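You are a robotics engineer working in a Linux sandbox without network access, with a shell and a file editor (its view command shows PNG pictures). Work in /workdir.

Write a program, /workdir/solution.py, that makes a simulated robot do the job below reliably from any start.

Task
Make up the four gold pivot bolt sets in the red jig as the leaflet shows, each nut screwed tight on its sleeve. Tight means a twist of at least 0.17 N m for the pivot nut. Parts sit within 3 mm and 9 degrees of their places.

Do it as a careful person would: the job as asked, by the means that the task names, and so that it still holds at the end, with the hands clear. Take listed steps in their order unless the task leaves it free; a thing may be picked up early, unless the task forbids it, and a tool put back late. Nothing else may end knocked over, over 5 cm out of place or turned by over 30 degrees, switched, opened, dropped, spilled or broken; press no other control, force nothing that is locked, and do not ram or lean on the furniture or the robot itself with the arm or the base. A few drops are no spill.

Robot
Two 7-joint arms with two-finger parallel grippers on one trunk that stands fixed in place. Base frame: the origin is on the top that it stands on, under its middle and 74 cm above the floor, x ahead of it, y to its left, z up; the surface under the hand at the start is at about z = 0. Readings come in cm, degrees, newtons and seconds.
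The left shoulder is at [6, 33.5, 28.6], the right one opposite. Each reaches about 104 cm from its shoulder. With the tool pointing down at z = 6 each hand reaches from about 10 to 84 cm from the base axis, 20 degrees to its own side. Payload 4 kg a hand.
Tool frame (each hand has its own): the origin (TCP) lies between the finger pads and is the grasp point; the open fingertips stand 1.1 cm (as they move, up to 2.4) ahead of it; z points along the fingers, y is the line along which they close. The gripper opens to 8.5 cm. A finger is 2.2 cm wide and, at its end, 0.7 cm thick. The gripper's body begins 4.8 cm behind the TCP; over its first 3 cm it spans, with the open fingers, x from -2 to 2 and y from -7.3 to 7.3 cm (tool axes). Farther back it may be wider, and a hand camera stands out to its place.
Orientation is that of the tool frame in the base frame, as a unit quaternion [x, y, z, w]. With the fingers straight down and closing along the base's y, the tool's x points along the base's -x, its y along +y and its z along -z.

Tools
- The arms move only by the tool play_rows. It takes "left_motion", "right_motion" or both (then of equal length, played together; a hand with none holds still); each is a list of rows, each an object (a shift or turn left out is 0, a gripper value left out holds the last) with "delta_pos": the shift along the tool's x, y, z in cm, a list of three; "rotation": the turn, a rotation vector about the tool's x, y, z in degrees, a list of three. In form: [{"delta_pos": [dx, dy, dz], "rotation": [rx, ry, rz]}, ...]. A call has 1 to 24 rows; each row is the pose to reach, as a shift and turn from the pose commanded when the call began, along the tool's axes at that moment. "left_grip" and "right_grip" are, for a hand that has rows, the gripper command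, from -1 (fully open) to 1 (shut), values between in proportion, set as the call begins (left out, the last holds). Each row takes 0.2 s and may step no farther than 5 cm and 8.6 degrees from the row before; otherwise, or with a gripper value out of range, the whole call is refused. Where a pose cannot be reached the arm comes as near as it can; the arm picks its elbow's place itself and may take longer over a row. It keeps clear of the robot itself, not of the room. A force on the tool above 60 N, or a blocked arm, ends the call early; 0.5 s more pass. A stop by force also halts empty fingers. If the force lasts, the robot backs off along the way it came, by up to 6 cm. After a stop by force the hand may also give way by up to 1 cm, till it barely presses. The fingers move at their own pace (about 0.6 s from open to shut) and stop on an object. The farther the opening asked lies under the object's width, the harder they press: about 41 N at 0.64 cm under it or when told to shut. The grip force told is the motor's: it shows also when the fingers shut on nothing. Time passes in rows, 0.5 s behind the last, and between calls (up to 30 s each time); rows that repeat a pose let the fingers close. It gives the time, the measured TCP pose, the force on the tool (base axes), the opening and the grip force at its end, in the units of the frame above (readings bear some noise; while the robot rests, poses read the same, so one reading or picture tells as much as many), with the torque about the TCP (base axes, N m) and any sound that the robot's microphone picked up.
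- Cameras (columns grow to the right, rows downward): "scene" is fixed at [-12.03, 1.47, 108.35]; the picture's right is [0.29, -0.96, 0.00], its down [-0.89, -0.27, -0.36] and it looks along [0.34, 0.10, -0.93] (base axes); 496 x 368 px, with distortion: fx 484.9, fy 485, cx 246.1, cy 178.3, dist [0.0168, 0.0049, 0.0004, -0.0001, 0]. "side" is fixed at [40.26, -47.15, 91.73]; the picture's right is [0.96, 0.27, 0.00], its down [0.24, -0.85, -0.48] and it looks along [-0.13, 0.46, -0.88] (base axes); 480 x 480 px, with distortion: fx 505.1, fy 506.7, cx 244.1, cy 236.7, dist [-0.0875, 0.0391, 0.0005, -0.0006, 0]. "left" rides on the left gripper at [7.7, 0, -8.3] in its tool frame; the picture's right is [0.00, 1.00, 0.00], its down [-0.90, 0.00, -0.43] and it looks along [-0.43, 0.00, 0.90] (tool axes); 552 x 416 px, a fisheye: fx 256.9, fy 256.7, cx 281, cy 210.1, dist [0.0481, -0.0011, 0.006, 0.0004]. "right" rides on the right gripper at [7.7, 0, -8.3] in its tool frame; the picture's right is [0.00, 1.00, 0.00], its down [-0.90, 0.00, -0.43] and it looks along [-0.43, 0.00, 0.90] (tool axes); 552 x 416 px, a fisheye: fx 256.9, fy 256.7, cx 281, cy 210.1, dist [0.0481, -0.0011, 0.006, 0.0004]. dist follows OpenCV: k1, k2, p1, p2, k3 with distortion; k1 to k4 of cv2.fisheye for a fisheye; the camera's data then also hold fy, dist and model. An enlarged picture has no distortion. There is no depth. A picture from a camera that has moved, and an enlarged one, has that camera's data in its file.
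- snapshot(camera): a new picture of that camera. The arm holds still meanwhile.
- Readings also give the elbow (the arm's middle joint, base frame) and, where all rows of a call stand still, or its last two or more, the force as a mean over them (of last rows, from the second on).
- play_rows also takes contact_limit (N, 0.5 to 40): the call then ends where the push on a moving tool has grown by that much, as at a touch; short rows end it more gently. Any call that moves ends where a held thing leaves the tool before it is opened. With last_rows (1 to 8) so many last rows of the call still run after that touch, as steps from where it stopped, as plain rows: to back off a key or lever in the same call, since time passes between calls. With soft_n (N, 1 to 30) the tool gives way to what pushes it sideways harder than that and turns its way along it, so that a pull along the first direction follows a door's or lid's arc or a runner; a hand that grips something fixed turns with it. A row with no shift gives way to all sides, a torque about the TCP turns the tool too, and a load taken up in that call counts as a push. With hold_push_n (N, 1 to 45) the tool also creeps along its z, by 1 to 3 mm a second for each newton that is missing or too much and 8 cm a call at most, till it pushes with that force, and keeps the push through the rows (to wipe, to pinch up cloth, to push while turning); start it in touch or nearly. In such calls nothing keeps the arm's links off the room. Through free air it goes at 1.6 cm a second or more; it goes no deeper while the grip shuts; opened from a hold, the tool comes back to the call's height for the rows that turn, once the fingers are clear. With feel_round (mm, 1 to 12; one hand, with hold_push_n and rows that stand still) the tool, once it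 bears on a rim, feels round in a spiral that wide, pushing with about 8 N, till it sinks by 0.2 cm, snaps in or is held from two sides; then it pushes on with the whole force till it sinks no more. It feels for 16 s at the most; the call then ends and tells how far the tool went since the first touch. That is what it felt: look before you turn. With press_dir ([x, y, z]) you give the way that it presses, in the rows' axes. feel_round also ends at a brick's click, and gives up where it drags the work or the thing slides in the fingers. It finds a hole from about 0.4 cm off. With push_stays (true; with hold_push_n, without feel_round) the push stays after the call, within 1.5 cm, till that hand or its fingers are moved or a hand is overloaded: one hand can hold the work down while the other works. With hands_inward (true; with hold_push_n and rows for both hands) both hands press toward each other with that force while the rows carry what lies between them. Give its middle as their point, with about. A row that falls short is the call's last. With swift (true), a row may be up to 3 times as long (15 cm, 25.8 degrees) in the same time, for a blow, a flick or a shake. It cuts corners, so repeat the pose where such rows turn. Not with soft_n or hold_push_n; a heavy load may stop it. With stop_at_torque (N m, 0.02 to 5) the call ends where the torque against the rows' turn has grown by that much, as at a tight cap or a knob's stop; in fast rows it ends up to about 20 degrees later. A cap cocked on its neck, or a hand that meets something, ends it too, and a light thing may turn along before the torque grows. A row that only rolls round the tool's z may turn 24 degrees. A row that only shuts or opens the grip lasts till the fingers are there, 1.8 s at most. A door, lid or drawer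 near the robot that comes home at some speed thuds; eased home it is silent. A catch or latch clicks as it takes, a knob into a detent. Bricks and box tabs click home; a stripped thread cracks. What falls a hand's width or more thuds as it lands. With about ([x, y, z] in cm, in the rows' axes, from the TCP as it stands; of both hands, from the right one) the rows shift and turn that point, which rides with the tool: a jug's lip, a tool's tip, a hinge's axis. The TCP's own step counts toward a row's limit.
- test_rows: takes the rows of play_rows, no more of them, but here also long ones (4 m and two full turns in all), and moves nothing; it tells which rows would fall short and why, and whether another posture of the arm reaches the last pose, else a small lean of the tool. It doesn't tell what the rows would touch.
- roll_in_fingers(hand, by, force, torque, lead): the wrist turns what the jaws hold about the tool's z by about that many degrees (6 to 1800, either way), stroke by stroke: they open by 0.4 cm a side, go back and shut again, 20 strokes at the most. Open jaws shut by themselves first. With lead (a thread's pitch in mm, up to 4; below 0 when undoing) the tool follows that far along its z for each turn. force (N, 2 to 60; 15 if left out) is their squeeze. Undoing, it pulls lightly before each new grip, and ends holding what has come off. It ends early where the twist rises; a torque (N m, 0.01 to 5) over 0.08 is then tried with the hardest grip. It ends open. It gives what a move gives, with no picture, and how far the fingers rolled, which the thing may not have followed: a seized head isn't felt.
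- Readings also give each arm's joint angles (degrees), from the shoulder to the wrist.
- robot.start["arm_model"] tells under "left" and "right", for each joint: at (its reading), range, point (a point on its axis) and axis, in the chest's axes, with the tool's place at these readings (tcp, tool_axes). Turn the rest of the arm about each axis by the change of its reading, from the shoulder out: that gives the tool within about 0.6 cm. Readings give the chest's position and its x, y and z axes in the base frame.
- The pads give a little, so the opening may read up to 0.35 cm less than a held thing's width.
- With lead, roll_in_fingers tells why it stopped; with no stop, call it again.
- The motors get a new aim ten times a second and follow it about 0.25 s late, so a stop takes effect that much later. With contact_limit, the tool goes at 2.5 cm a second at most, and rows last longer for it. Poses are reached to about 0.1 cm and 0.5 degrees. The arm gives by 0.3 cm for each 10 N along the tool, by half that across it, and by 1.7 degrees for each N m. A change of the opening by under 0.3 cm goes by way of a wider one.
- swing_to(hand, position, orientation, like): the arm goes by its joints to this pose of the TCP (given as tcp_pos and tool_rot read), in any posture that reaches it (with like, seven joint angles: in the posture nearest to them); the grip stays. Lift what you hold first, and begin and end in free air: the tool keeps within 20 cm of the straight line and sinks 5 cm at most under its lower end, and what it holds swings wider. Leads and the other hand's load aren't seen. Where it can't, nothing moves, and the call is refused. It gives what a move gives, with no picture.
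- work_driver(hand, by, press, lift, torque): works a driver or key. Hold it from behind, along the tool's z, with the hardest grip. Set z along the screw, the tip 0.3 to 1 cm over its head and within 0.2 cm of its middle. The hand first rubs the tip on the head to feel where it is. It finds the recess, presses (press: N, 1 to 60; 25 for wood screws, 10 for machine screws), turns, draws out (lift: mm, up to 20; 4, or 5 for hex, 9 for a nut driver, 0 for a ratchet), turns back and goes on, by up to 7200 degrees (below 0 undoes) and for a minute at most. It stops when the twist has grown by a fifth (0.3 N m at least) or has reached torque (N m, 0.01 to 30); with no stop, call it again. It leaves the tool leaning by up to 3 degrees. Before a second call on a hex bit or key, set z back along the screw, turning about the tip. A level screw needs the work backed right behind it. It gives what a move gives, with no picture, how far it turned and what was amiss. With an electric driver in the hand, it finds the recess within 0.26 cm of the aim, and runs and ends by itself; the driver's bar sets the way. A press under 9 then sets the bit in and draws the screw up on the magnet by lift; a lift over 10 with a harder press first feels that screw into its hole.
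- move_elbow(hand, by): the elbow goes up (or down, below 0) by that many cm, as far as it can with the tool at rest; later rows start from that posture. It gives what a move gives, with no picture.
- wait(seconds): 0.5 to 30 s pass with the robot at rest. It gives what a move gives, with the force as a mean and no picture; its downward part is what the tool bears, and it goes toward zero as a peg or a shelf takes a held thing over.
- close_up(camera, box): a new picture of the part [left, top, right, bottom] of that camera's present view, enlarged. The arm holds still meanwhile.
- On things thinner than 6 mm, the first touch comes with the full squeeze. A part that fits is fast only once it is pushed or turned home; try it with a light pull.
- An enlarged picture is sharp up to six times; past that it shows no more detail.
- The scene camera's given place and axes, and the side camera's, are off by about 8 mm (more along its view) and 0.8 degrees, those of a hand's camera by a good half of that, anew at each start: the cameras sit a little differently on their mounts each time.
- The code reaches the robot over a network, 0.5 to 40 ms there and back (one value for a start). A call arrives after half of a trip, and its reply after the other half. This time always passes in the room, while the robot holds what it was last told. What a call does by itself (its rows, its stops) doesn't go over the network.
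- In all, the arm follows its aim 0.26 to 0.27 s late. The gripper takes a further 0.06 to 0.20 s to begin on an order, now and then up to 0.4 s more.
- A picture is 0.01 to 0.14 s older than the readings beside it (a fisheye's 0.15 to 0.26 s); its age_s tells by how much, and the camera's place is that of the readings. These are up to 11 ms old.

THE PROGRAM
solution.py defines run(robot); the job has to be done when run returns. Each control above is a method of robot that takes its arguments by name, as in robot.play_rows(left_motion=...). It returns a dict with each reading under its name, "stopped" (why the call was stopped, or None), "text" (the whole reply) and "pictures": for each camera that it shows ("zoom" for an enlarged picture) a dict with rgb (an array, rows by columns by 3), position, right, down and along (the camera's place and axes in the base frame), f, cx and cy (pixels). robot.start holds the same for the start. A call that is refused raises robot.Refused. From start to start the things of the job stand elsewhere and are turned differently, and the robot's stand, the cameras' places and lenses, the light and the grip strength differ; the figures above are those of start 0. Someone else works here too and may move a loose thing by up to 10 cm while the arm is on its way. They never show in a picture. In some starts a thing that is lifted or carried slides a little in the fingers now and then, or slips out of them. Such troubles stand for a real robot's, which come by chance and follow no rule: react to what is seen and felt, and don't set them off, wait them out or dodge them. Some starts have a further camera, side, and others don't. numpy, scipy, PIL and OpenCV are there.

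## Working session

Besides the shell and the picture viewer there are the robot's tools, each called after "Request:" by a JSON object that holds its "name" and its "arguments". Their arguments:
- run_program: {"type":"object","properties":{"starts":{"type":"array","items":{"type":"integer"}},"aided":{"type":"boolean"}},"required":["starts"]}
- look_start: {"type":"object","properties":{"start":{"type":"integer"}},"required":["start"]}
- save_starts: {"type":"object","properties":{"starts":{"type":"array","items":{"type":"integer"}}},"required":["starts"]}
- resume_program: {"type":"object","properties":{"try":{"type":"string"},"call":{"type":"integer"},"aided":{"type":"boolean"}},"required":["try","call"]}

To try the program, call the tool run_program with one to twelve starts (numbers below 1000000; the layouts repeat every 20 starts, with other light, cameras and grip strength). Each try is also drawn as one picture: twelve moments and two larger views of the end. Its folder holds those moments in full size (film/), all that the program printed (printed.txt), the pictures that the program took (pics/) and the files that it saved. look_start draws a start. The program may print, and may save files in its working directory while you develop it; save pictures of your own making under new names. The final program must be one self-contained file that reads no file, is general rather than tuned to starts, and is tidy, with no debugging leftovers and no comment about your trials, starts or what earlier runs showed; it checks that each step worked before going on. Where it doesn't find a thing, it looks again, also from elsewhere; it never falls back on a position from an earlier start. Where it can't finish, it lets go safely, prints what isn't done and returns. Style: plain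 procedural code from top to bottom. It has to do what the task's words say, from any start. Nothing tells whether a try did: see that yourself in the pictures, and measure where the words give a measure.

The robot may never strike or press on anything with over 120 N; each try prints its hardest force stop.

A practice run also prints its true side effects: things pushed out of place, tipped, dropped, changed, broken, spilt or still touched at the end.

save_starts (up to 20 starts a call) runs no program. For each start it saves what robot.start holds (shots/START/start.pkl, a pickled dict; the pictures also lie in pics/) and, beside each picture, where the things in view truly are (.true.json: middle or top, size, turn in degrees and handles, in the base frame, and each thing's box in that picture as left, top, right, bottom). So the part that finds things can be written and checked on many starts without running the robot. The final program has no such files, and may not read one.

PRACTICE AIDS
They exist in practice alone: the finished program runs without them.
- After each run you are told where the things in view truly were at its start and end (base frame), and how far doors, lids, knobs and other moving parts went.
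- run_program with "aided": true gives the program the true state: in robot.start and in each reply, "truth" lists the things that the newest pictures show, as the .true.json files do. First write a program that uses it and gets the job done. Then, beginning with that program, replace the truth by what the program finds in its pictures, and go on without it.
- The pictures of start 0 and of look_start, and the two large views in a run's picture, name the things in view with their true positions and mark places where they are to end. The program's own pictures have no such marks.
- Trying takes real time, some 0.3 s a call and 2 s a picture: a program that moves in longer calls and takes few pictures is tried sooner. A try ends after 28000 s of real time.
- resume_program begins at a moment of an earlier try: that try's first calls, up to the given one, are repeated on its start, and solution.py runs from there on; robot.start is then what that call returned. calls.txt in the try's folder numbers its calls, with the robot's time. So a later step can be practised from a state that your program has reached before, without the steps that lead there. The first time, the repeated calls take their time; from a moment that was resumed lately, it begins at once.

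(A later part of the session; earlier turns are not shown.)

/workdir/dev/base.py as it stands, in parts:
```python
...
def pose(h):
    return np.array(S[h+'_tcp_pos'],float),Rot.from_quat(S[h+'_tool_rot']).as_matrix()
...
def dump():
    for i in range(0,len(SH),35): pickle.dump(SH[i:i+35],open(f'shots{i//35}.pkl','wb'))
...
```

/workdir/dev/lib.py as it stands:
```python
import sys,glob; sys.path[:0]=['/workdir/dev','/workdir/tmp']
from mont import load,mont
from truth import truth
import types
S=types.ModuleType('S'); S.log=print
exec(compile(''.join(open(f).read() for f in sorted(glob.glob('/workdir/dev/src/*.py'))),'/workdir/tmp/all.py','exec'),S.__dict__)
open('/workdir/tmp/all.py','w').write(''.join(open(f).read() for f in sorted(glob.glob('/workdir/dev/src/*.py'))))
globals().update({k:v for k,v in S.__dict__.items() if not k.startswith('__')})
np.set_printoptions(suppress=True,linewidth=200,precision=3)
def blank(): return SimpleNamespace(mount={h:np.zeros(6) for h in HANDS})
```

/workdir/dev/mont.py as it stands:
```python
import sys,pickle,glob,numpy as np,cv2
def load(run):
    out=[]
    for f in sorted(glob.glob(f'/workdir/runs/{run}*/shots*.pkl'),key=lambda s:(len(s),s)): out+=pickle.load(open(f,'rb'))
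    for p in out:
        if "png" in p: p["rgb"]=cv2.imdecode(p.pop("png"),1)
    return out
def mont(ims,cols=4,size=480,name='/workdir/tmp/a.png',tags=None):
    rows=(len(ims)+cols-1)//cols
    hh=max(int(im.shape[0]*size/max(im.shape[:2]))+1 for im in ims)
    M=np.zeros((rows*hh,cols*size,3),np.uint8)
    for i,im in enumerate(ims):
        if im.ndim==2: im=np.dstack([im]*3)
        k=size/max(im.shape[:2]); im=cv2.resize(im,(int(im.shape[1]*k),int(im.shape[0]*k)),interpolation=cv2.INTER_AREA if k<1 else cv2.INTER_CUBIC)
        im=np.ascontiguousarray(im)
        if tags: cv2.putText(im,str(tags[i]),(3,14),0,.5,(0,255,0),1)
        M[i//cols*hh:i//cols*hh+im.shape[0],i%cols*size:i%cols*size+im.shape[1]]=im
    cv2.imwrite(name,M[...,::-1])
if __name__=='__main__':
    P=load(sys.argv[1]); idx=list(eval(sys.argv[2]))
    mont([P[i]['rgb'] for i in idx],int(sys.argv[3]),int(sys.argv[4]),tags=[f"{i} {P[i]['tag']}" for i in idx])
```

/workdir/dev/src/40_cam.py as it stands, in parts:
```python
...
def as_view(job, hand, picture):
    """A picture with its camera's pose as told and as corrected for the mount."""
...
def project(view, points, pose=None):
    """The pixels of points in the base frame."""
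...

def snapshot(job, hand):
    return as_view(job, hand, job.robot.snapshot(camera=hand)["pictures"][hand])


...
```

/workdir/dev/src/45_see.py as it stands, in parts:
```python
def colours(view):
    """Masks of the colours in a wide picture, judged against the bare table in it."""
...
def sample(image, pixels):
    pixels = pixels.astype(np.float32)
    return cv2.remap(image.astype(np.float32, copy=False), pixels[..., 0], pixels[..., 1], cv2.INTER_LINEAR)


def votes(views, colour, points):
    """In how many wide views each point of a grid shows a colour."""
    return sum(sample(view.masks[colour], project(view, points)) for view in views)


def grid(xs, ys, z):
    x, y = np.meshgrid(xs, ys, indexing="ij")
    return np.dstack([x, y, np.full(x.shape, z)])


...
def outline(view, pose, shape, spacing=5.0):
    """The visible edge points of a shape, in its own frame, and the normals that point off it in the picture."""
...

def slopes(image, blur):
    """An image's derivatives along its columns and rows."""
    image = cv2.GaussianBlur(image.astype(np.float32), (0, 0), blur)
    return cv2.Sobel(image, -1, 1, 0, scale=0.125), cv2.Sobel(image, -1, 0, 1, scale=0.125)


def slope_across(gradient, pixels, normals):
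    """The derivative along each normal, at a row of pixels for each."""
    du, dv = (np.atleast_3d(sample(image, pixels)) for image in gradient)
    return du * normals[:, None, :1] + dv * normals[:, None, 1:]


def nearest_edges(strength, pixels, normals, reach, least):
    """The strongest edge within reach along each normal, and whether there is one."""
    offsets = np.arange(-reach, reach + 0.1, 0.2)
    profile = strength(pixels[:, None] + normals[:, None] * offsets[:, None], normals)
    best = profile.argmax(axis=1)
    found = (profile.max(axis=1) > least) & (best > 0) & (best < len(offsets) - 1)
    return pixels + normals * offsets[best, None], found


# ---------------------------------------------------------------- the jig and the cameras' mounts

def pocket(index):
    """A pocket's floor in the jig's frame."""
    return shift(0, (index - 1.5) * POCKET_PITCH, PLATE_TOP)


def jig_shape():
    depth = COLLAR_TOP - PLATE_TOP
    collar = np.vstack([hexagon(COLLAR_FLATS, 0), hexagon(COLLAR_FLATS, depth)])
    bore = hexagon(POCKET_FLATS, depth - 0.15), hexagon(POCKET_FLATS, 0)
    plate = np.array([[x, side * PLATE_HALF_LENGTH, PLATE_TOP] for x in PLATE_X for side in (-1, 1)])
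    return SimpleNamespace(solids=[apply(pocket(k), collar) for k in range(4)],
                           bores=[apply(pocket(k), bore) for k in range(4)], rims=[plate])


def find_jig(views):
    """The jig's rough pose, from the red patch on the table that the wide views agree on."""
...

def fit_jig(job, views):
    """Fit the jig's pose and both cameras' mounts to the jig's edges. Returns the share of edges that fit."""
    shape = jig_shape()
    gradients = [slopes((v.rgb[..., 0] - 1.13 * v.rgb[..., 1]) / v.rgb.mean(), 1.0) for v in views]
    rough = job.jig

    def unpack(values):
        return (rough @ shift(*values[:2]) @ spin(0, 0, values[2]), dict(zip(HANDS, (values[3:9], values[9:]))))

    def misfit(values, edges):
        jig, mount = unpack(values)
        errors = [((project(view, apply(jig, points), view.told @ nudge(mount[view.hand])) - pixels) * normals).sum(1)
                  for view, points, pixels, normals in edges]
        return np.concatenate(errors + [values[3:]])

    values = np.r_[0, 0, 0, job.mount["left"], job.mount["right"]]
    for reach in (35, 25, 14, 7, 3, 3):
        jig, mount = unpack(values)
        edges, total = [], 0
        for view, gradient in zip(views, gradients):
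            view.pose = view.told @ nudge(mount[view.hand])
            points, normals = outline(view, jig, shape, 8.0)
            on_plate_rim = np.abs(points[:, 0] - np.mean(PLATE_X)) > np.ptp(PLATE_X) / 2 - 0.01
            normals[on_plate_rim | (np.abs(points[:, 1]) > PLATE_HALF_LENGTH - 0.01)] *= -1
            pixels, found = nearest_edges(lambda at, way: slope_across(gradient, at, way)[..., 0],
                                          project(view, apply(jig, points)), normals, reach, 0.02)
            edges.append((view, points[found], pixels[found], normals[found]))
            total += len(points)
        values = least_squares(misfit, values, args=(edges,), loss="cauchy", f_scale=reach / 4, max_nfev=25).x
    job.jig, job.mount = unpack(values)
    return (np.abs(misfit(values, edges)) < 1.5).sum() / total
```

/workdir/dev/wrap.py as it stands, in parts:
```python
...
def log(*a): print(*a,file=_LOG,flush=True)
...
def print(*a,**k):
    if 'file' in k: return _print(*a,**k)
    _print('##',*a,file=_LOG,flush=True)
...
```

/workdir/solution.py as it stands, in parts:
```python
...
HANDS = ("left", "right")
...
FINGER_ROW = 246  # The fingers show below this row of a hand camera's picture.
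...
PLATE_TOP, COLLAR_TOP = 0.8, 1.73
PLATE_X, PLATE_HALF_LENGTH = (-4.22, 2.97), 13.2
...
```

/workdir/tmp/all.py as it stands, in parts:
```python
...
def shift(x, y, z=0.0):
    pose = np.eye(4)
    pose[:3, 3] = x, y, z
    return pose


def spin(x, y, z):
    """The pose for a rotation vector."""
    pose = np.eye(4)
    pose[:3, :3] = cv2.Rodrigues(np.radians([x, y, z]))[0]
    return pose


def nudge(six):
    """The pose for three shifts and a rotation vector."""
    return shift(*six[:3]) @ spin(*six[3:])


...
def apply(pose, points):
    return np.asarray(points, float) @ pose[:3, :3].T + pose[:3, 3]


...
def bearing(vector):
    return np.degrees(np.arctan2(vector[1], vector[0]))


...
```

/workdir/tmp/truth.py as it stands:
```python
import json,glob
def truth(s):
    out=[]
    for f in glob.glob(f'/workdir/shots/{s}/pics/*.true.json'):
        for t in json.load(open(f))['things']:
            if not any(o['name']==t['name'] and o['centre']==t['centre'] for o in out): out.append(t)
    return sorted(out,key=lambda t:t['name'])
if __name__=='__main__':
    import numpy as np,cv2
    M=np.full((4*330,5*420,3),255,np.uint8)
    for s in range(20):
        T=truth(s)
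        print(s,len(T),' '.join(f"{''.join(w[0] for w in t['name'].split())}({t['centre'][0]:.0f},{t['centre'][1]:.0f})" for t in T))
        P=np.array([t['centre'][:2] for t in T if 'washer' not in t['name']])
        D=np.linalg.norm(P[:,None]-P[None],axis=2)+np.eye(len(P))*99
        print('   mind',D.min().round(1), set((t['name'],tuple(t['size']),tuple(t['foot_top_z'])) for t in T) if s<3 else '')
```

```bash
cd /workdir; python3 - <<'E'
import re
f='dev/src/45_see.py'; s=open(f).read()
s=s.replace("for reach in (35, 25, 14, 7, 3, 3):","for reach in (1.5, 1.0, 0.6, 0.3, 0.15, 0.1):")
s=s.replace("normals, reach, 0.02)","normals,\n                                          max(2.0, reach * scale(view, jig)), 0.02)")
s=s.replace("f_scale=reach / 4","f_scale=reach * 6")
open(f,'w').write(s)
f='dev/src/40_cam.py'; s=open(f).read()
s=s.replace('''def snapshot(''','''def scale(view, pose):
    """About how many pixels a centimetre takes up at a pose."""
    return view.focal[0] / np.linalg.norm(pose[:3, 3] - view.pose[:3, 3])


def snapshot(''',1)
open(f,'w').write(s)
E
cat > tmp/t1.py <<'E'
import sys; sys.path.insert(0,'/workdir/dev')
from lib import *
import time,pickle
for run in sys.argv[1:]:
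  P=load(run)
  for mode in 'WZA':
    job=blank(); t=time.time()
    V=[as_view(job,p['hand'],p) for p in P]
    W=[v for v in V if v.fisheye is not None]; Z=[v for v in V if v.fisheye is None]
    for v in W: v.masks=colours(v)
    job.jig=find_jig(W); print(mode,job.jig[:2,3],end=' ')
    s=fit_jig(job,dict(W=W,Z=Z,A=V)[mode]); print(run,round(s,2),job.jig[:2,3],round(bearing(job.jig[:,0]),2),*job.mount.values(),round(time.time()-t,1))
    pickle.dump(job,open(f'tmp/job{run}.pkl','wb'))
  # per-view residual shift
  out=[]
  for v in V:
    g=slopes((v.rgb[..., 0] - 1.13 * v.rgb[..., 1]) / v.rgb.mean(), 1.0)
    sh=jig_shape(); sh.rims=[]
    pts,n=outline(v,job.jig,sh,3)
    if len(pts)<40: continue
    uv=project(v,apply(job.jig,pts)); e,ok=nearest_edges(lambda a,w:slope_across(g,a,w)[...,0],uv,n,3,.02)
    r=least_squares(lambda d:((project(v,apply(job.jig,pts)+[*d,0])-e)*n).sum(1)[ok],[0,0],loss='cauchy',f_scale=.5)
    out.append(v.hand[0]+('Z' if v.fisheye is None else 'W')+str((r.x*10).round(1)))
  print(*out)
E
python3 tmp/t1.py 008_start{5,9,16,18}
```

```text
W [24.725  5.1  ] Traceback (most recent call last):
  File "/workdir/tmp/t1.py", line 12, in <module>
    s=fit_jig(job,dict(W=W,Z=Z,A=V)[mode]); print(run,round(s,2),job.jig[:2,3],round(bearing(job.jig[:,0]),2),*job.mount.values(),round(time.time()-t,1))
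  File "/workdir/tmp/all.py", line 393, in fit_jig
    pixels, found = nearest_edges(lambda at, way: slope_across(gradient, at, way)[..., 0],
                    ~~~~~~~~~~~~~^^^^^^^^^^^^^^^^^^^^^^^^^^^^^^^^^^^^^^^^^^^^^^^^^^^^^^^^^
                                  project(view, apply(jig, points)), normals,
                                  ^^^^^^^^^^^^^^^^^^^^^^^^^^^^^^^^^^^^^^^^^^^
                                  max(2.0, reach * scale(view, jig)), 0.02)
                                  ^^^^^^^^^^^^^^^^^^^^^^^^^^^^^^^^^^^^^^^^^
  File "/workdir/tmp/all.py", line 332, in nearest_edges
    profile = strength(pixels[:, None] + normals[:, None] * offsets[:, None], normals)
  File "/workdir/tmp/all.py", line 393, in <lambda>
    pixels, found = nearest_edges(lambda at, way: slope_across(gradient, at, way)[..., 0],
                                                  ~~~~~~~~~~~~^^^^^^^^^^^^^^^^^^^
  File "/workdir/tmp/all.py", line 325, in slope_across
    du, dv = (np.atleast_3d(sample(image, pixels)) for image in gradient)
    ^^^^^^
  File "/workdir/tmp/all.py", line 325, in <genexpr>
    du, dv = (np.atleast_3d(sample(image, pixels)) for image in gradient)
                            ~~~~~~^^^^^^^^^^^^^^^
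  File "/workdir/tmp/all.py", line 253, in sample
    return cv2.remap(image.astype(np.float32, copy=False), pixels[..., 0], pixels[..., 1], cv2.INTER_LINEAR)
           ~~~~~~~~~^^^^^^^^^^^^^^^^^^^^^^^^^^^^^^^^^^^^^^^^^^^^^^^^^^^^^^^^^^^^^^^^^^^^^^^^^^^^^^^^^^^^^^^^
cv2.error: OpenCV(4.12.0) /io/opencv/modules/imgproc/src/imgwarp.cpp:1703: error: (-215:Assertion failed) !_map1.empty() in function 'remap'
```

```bash
cd /workdir; python3 - <<'E'
f='dev/src/45_see.py'; s=open(f).read()
a=s.index("def slopes("); b=s.index("# ---------------------------------------------------------------- the jig and")
s=s[:a]+'''def slopes(image):
    """An image's derivatives along its columns and rows."""
    image = cv2.GaussianBlur(image.astype(np.float32), (0, 0), 1.2)
    return cv2.Sobel(image, -1, 1, 0, scale=0.125), cv2.Sobel(image, -1, 0, 1, scale=0.125)


def edge_strength(gradient, pixels, normals):
    """The change along each normal, at a row of pixels for each. With one channel only a rise counts."""
    du, dv = (np.atleast_3d(sample(image, pixels)) for image in gradient)
    change = du * normals[:, None, :1] + dv * normals[:, None, 1:]
    return np.maximum(change[..., 0], 0) if change.shape[2] == 1 else np.linalg.norm(change, axis=2)


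def best_offset(gradient, pixels, normals, reach):
    """How well an outline can lie on edges when slid over the picture by up to reach pixels, and that slide."""
    steps = np.arange(-reach, reach + 0.1, 2.0)
    offsets = grid(steps, steps, 0)[..., :2].reshape(-1, 2)
    scores = np.tanh(edge_strength(gradient, pixels[:, None] + offsets, normals) / 3).mean(axis=0)
    return scores.max(), offsets[scores.argmax()]


def nearest_edges(gradient, pixels, normals, reach):
    """The strongest edge within reach along each normal, and whether there is one."""
    offsets = np.arange(-reach, reach + 0.1, 0.2)
    profile = edge_strength(gradient, pixels[:, None] + normals[:, None] * offsets[:, None], normals)
    best = profile.argmax(axis=1)
    found = (profile.max(axis=1) > 1) & (best > 0) & (best < len(offsets) - 1)
    return pixels + normals * offsets[best, None], found


'''+s[b:]
a=s.index("def fit_jig(")
s=s[:a]+'''def fit_jig(job, views):
    """Fit the jig's pose and both cameras' mounts to the collars' edges. Returns the share of edges that fit."""
    shape, rough = jig_shape(), job.jig
    views = [view for view in views if sum(in_sight(view, (rough @ pocket(k))[:3, 3]) for k in range(4)) >= 2]
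    gradients = [slopes((1.13 * v.rgb[..., 1] - v.rgb[..., 0]) / v.rgb.mean() * 60) for v in views]

    def unpack(values):
        return rough @ shift(*values[:2]) @ spin(0, 0, values[2]), dict(zip(HANDS, (values[3:9], values[9:])))

    def misfit(values, edges):
        jig, mount = unpack(values)
        errors = [((project(view, apply(jig, points), view.told @ nudge(mount[view.hand])) - pixels) * normals).sum(1)
                  for view, points, pixels, normals in edges]
        return np.concatenate(errors + [values[3:]])

    values = np.r_[0, 0, 0, job.mount["left"], job.mount["right"]]
    for slide, reach in ((2.6, 4), (0.8, 3), (0, 3), (0, 2.5)):
        jig, mount = unpack(values)
        edges, total = [], 1
        for view, gradient in zip(views, gradients):
            view.pose = view.told @ nudge(mount[view.hand])
            points, normals = outline(view, jig, shape, 0.25 * scale(view, jig))
            pixels = project(view, apply(jig, points))
            pixels += best_offset(gradient, pixels[::2], normals[::2], slide * scale(view, jig))[1]
            pixels, found = nearest_edges(gradient, pixels, normals, reach)
            edges.append((view, points[found], pixels[found], normals[found]))
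            total += len(points)
        values = least_squares(misfit, values, args=(edges,), loss="soft_l1", f_scale=0.7).x
    job.jig, job.mount = unpack(values)
    return (np.abs(misfit(values, edges)) < 1.5).sum() / total


'''
s=s.replace('''    plate = np.array([[x, side * PLATE_HALF_LENGTH, PLATE_TOP] for x in PLATE_X for side in (-1, 1)])
''','').replace("rims=[plate]","rims=[]")
open(f,'w').write(s)
f='dev/src/40_cam.py'; s=open(f).read()
s=s.replace('''def scale(''','''def in_sight(view, points):
    """Whether all these points lie well within a picture and clear of the fingers."""
    pixels = project(view, points)
    if view.fisheye is None:
        return bool(np.all((pixels > 4) & (pixels < np.array(view.rgb.shape[1::-1]) - 5)))
    return bool(np.all((pixels[..., 1] > 1) & (pixels[..., 1] < FINGER_ROW - 1)
                       & (np.linalg.norm(pixels - view.centre, axis=-1) < 1.09 * view.focal[0])))


def scale(''',1)
open(f,'w').write(s)
E
sed -i 's/g=slopes(.*/g=slopes((1.13 * v.rgb[..., 1] - v.rgb[..., 0]) \/ v.rgb.mean() * 60)/; s/nearest_edges(lambda a,w:slope_across(g,a,w)\[...,0\],uv,n,3,.02)/nearest_edges(g,uv,n,3)/' tmp/t1.py
python3 tmp/t1.py 008_start{5,9,16,18}
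```

```text
W [24.725  5.1  ] 008_start5 0.32 [23.784  5.384] 1.12 [ 0.768 -5.392 -1.345 -9.066 -1.666 -0.119] [ 2.519 -7.9    1.215 -9.432 -3.283 -2.201] 1.0
Z [24.725  5.1  ] 008_start5 0.13 [23.85   5.787] -1.97 [-1.161 -0.242  0.882 -0.533  1.941  2.529] [-3.687 -0.901  0.181 -1.226  6.783  5.508] 1.2
A [24.725  5.1  ] 008_start5 0.17 [23.859  5.461] -1.53 [-0.862 -0.751 -0.031 -2.002  1.701  2.65 ] [ 0.339 -1.189 -0.492 -1.537 -1.431 -0.207] 1.5
rW[ 3.1 -1.3] rW[-0.1  0. ] rW[ 1.1 -1. ] rW[0.4 0.8] rZ[0.2 0.1] rZ[-0.   0.5] rZ[0.1 0.1] rZ[-0.3 -0.2] rZ[0.6 0. ] rZ[0.1 0.2] lW[2.4 2.4] lW[0.2 1.2] lW[-0.2  1. ] lW[1.5 0.1] lZ[0.3 0.5] lZ[ 0.1 -0.1] lZ[0. 0.] lZ[-0.6 -0.4] lZ[-0.7 -0.1] lZ[ 0.1 -1.5]
W [29.625  0.9  ] 008_start9 0.32 [28.701  1.587] -0.95 [-2.968  4.918  4.452  7.524  3.536  1.054] [-1.768  6.683 -3.732  4.178  2.202  2.498] 0.9
Z [29.625  0.9  ] 008_start9 0.15 [28.995  0.937] 0.47 [ 1.105  0.238  0.461  2.546 -1.84  -1.275] [-0.094 -0.387  0.274  0.167 -0.582  0.07 ] 1.2
A [29.625  0.9  ] 008_start9 0.2 [28.906  0.993] 1.49 [ 0.478 -1.107  0.226 -0.14  -0.794 -1.864] [ 0.955 -0.866  0.428 -0.623 -2.155 -1.128] 1.5
rW[ 1.2 -0.1] rW[-0.6 -1. ] rW[-1.3 -1.9] rW[-3.2  4.3] rZ[0.1 0.3] rZ[-0.6  0.1] rZ[-0.2  0.3] rZ[-0.6 -0.1] rZ[-0.   0.2] rZ[0.3 0.2] lW[-2.   0.7] lW[ 2.1 -1.2] lW[2.1 0.3] lZ[0.  0.2] lZ[-0.6 -0.6] lZ[ 0.3 -0.7] lZ[-0.   0.6] lZ[0.8 0.1] lZ[-0.2 -0.3]
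W [29.582  6.397] 008_start16 0.32 [29.227  5.568] -1.45 [  3.     -8.746  -1.739 -11.72   -3.094   0.373] [ 5.128  3.395  6.091  7.245 -5.078 -2.087] 0.9
Z [29.582  6.397] 008_start16 0.13 [28.205  5.708] 0.29 [ 0.064  0.45  -0.659  0.296  0.193 -0.075] [-0.068  0.207  0.196  0.48   1.507  0.562] 1.2
A [29.582  6.397] 008_start16 0.22 [28.179  5.759] 0.63 [-0.345 -0.157 -0.484 -1.182  1.158 -0.384] [ 0.288 -0.292  1.069  0.002  1.169 -0.122] 1.8
rW[ 0.7 -0.2] rW[-2.3 -0.5] rW[-1.   0.3] rW[-4.4 -2.4] rZ[ 0.3 -0.3] rZ[-0.7 -0.1] rZ[-0.1 -0. ] rZ[0.3 0.6] rZ[-0.4  0.5] rZ[ 0.1 -0.2] lW[-0.2  1.7] lW[-0.1  0.3] lW[0.3 0.6] lW[-0.1  0.7] lZ[0.8 0.7] lZ[0.1 1.2] lZ[ 0.2 -0.5] lZ[-0.5  0.5] lZ[-0.2  0.5] lZ[ 0.1 -0.7]
W [ 34.325 -14.1  ] 008_start18 0.36 [ 34.793 -14.424] 0.63 [-0.467  0.044  3.03   1.829  1.884  0.278] [ 0.684 -1.171  0.068 -1.192 -1.223 -1.19 ] 0.9
Z [ 34.325 -14.1  ] 008_start18 0.13 [ 33.265 -14.239] 0.01 [ 0.176  0.276  0.095  0.533  0.243 -0.135] [ 0.412  0.274  1.078  2.039 -1.429  0.567] 1.2
A [ 34.325 -14.1  ] 008_start18 0.19 [ 33.236 -14.233] 0.33 [ 0.949 -0.254  0.171 -0.502 -1.312 -0.15 ] [ 0.612 -2.582  0.061 -4.488 -1.222 -1.917] 1.5
rW[-1.1 -2.3] rW[0.1 1.3] rW[0.3 0.7] rW[ 0.9 -0.1] rW[ 0.6 -0.5] rZ[ 0.6 -0.7] rZ[-0.8  0.5] rZ[0.3 1.1] rZ[0.1 0.2] rZ[-0.6 -0.2] rZ[ 0.8 -0.1] lW[ 4.  -0.1] lW[ 1.8 -1.4] lW[ 1.  -0.7] lZ[ 0.2 -0.2] lZ[ 0.6 -1. ] lZ[-0.  -0.6] lZ[-0.2 -0.3] lZ[-0.5 -0.3] lZ[-0.  -0.2]
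```

```bash
cd /workdir; sed -i 's/(1.13 \* v.rgb\[..., 1\] - v.rgb\[..., 0\])/(v.rgb[..., 0] - 1.13 * v.rgb[..., 1])/' dev/src/45_see.py tmp/t1.py; python3 tmp/t1.py 008_start{5,9,16,18}
```

```text
W [24.725  5.1  ] 008_start5 0.95 [24.04   5.918] -0.01 [ 0.044  1.257  0.186  0.115 -0.362  0.2  ] [ 0.144  0.048 -0.555 -0.304 -0.576  0.081] 1.0
Z [24.725  5.1  ] 008_start5 0.75 [24.005  5.942] -0.03 [-0.049  0.768  0.033 -0.546 -0.366  0.262] [-0.13   0.078 -0.779 -0.299 -0.314  0.293] 1.3
A [24.725  5.1  ] 008_start5 0.81 [24.005  5.943] 0.01 [-0.069  0.766  0.04  -0.55  -0.317  0.264] [-0.131  0.03  -0.782 -0.407 -0.293  0.228] 1.6
rW[-0.1  0.5] rW[0.4 0.7] rW[0.3 0.6] rW[ 1.4 -0.6] rZ[-0.4  0.1] rZ[0.  0.2] rZ[0.  0.1] rZ[-0.1  0.5] rZ[-0.1  0.2] rZ[-0.1  0.2] lW[-1.4 -0.5] lW[ 1.3 -0.6] lW[0.6 0.3] lW[-1.  -1.2] lZ[ 0.1 -0. ] lZ[ 0.2 -0.2] lZ[ 0.2 -0.4] lZ[ 0.1 -0.5] lZ[ 0. -0.] lZ[-0.2 -0.5]
W [29.625  0.9  ] 008_start9 0.89 [29.033  1.028] 0.0 [-0.166 -0.281 -0.544 -0.331  0.005 -0.476] [-0.007  0.456 -0.662  0.091  0.209 -0.076] 1.0
Z [29.625  0.9  ] 008_start9 0.71 [28.96   1.013] -0.03 [-0.154 -0.02  -0.523  0.032 -0.116 -0.446] [ 0.032  0.473 -0.668  0.217 -0.002 -0.258] 1.2
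A [29.625  0.9  ] 008_start9 0.75 [28.96   1.013] -0.04 [-0.203 -0.044 -0.527 -0.024 -0.018 -0.386] [-0.108  0.39  -0.664  0.051  0.274 -0.192] 1.5
rW[-0.1  0.2] rW[0.7 0.9] rW[0.3 0.8] rW[-0.4  0.6] rZ[0.2 0. ] rZ[ 0.9 -0.1] rZ[0.7 0. ] rZ[0.4 0.1] rZ[ 0.2 -0.3] rZ[ 0.6 -0.1] lW[ 0.7 -0.3] lW[0.3 0.2] lW[0.1 0.1] lZ[-0.4 -0.1] lZ[-0.4 -0.1] lZ[-0.2  0.1] lZ[-0.2 -0. ] lZ[-0.3  0.3] lZ[-0.4 -0.2]
W [29.582  6.397] 008_start16 0.99 [29.038  5.961] -0.06 [ 0.381  0.171  0.462 -0.182 -0.235  0.061] [ 0.587 -0.082  0.352 -0.015  0.296  0.353] 0.9
Z [29.582  6.397] 008_start16 0.71 [29.021  5.95 ] -0.19 [ 0.149  0.338  0.464  0.153 -0.048  0.406] [ 0.465 -0.034  0.352  0.108  0.388  0.463] 1.4
A [29.582  6.397] 008_start16 0.8 [29.023  5.951] -0.11 [0.125 0.301 0.468 0.072 0.012 0.348] [ 0.469 -0.068  0.349  0.027  0.391  0.388] 1.6
rW[-0.3  0.4] rW[0.2 0.3] rW[0.8 0.2] rW[-0.  -0.9] rZ[-0.  -0.3] rZ[-0.1 -0.3] rZ[-0.2 -0.1] rZ[-0.3 -0.1] rZ[-0.2  0. ] rZ[-0.3 -0.3] lW[ 1.7 -4.8] lW[ 0.3 -0.6] lW[0.6 0.1] lW[-0.4 -0.1] lZ[0.1 0.2] lZ[0.5 0.7] lZ[0.  0.1] lZ[0.4 0.1] lZ[0.1 0.4] lZ[ 0.1 -0.1]
W [ 34.325 -14.1  ] 008_start18 0.97 [ 34.089 -13.92 ] 0.05 [ 0.299  0.442  0.508  0.5    0.246 -0.219] [-0.    -0.5    0.166 -0.286 -0.112 -0.775] 0.9
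Z [ 34.325 -14.1  ] 008_start18 0.73 [ 34.015 -13.941] -0.11 [ 0.248  0.246  0.491  0.357  0.278 -0.082] [-0.039 -0.411  0.215 -0.069 -0.248 -0.743] 1.3
A [ 34.325 -14.1  ] 008_start18 0.8 [ 34.014 -13.939] -0.11 [ 0.251  0.231  0.5    0.32   0.265 -0.045] [-0.119 -0.494  0.208 -0.258 -0.07  -0.732] 1.6
rW[ 0.3 -0.1] rW[-0.4  0.3] rW[0.4 0.7] rW[0.9 1. ] rW[0.8 0.2] rZ[ 0.1 -0.2] rZ[ 0.5 -0.6] rZ[ 0.2 -0.2] rZ[ 0.2 -0.3] rZ[-0.  -0.3] rZ[ 0.3 -0.5] lW[ 4.7 -3.7] lW[0.8 0.1] lW[ 0.  -0.3] lZ[-0.1  0. ] lZ[-0.5  0.4] lZ[-0.2  0.2] lZ[-0.2  0.2] lZ[-0.1  0.4] lZ[-0.1  0.1]
```

```bash
cd /workdir
python3 - <<'E'
f='dev/src/45_see.py'; s=open(f).read()
a=s.index("def fit_jig(")
s=s[:a]+'''def redness_slopes(view):
    return slopes((view.rgb[..., 0] - 1.13 * view.rgb[..., 1]) * 60 / view.rgb.mean())


def fit_jig(job, hand, views):
    """Fit the jig's pose and a camera's mount to the collars' edges. Returns whether the fit is good."""
    shape = jig_shape()
    views = [view for view in views if sum(in_sight(view, (job.jig @ pocket(k))[:3, 3]) for k in range(4)) >= 2]
    gradients = [redness_slopes(view) for view in views]

    def jig_at(values):
        return job.jig @ shift(*values[:2]) @ spin(0, 0, values[2])

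    def misfit(values, edges):
        jig, mount = jig_at(values), nudge(values[3:])
        errors = [((project(view, apply(jig, points), view.told @ mount) - pixels) * normals).sum(axis=1)
                  for view, points, pixels, normals in edges]
        return np.concatenate(errors + [values[3:]])

    values = np.r_[0, 0, 0, job.mount[hand]]
    for slide, reach in ((2.6, 4), (0.8, 3), (0, 3), (0, 2.5)):
        jig, edges, total = jig_at(values), [], 100
        for view, gradient in zip(views, gradients):
            view.pose = view.told @ nudge(values[3:])
            points, normals = outline(view, jig, shape, 0.25 * scale(view, jig))
            pixels = project(view, apply(jig, points))
            pixels += best_offset(gradient, pixels[::2], normals[::2], slide * scale(view, jig))[1]
            pixels, found = nearest_edges(gradient, pixels, normals, reach)
            edges.append((view, points[found], pixels[found], normals[found]))
            total += len(points)
        values = least_squares(misfit, values, args=(edges,), loss="soft_l1", f_scale=0.7).x
    log("fit_jig", hand, values.round(3), (np.abs(misfit(values, edges)) < 1.5).sum() / total)  # DEV
    if (np.abs(misfit(values, edges)) < 1.5).sum() < 0.5 * total:
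        return False
    job.jig, job.mount[hand] = jig_at(values), values[3:]
    return True


'''
open(f,'w').write(s)
E
cat > tmp/t2.py <<'E'
import sys; sys.path.insert(0,'/workdir/dev')
from lib import *
import time,pickle
def prep(run,n=None):
    P=load(run)[:n]; job=blank()
    V=[as_view(job,p['hand'],p) for p in P]
    W=[v for v in V if v.fisheye is not None]
    for v in W: v.masks=colours(v)
    job.jig=find_jig(W)
    for h in HANDS: assert fit_jig(job,h,[v for v in V if v.hand==h])
    for v in V: v.pose=v.told@nudge(job.mount[v.hand])
    return job,W
if __name__=='__main__':
  ims=[]
  for run in sys.argv[1:]:
    job,W=prep(run)
    G=apply(job.jig,grid(np.arange(50,-40,-.2),np.arange(70,-70,-.2),0))
    seen=votes(W,'seen',G)+1e-3
    im=np.dstack([votes(W,'gold',G)/seen,votes(W,'table',G)/seen*.6,votes(W,'white',G)/seen])
    ims.append((im*255).astype(np.uint8))
  mont(ims,2,700)
E
python3 tmp/t2.py 008_start{5,9,16,18}
```

```text
fit_jig left [-0.706  0.81  -0.074 -0.056  0.796  0.028 -0.473 -0.352  0.292] 0.7819620253164556
fit_jig right [-0.027  0.059  0.159 -0.127  0.066 -0.786 -0.332 -0.299  0.161] 0.8160885167464115
fit_jig left [-0.702  0.116 -0.036 -0.217 -0.045 -0.51  -0.028  0.029 -0.363] 0.7638046600702202
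fit_jig right [ 0.093 -0.005  0.051 -0.097  0.439 -0.685  0.142  0.269 -0.135] 0.7797058823529411
fit_jig left [-0.53  -0.431  0.374  0.146  0.295  0.456  0.053 -0.063  0.384] 0.7777059773828756
fit_jig right [-0.041 -0.039  0.238  0.471 -0.083  0.364 -0.007  0.395  0.359] 0.8044348629504158
fit_jig left [-0.33   0.187 -0.086  0.244  0.215  0.509  0.27   0.285 -0.075] 0.7932657494569153
fit_jig right [ 0.048 -0.059  0.029 -0.133 -0.456  0.22  -0.181 -0.024 -0.695] 0.8085926741944368
```

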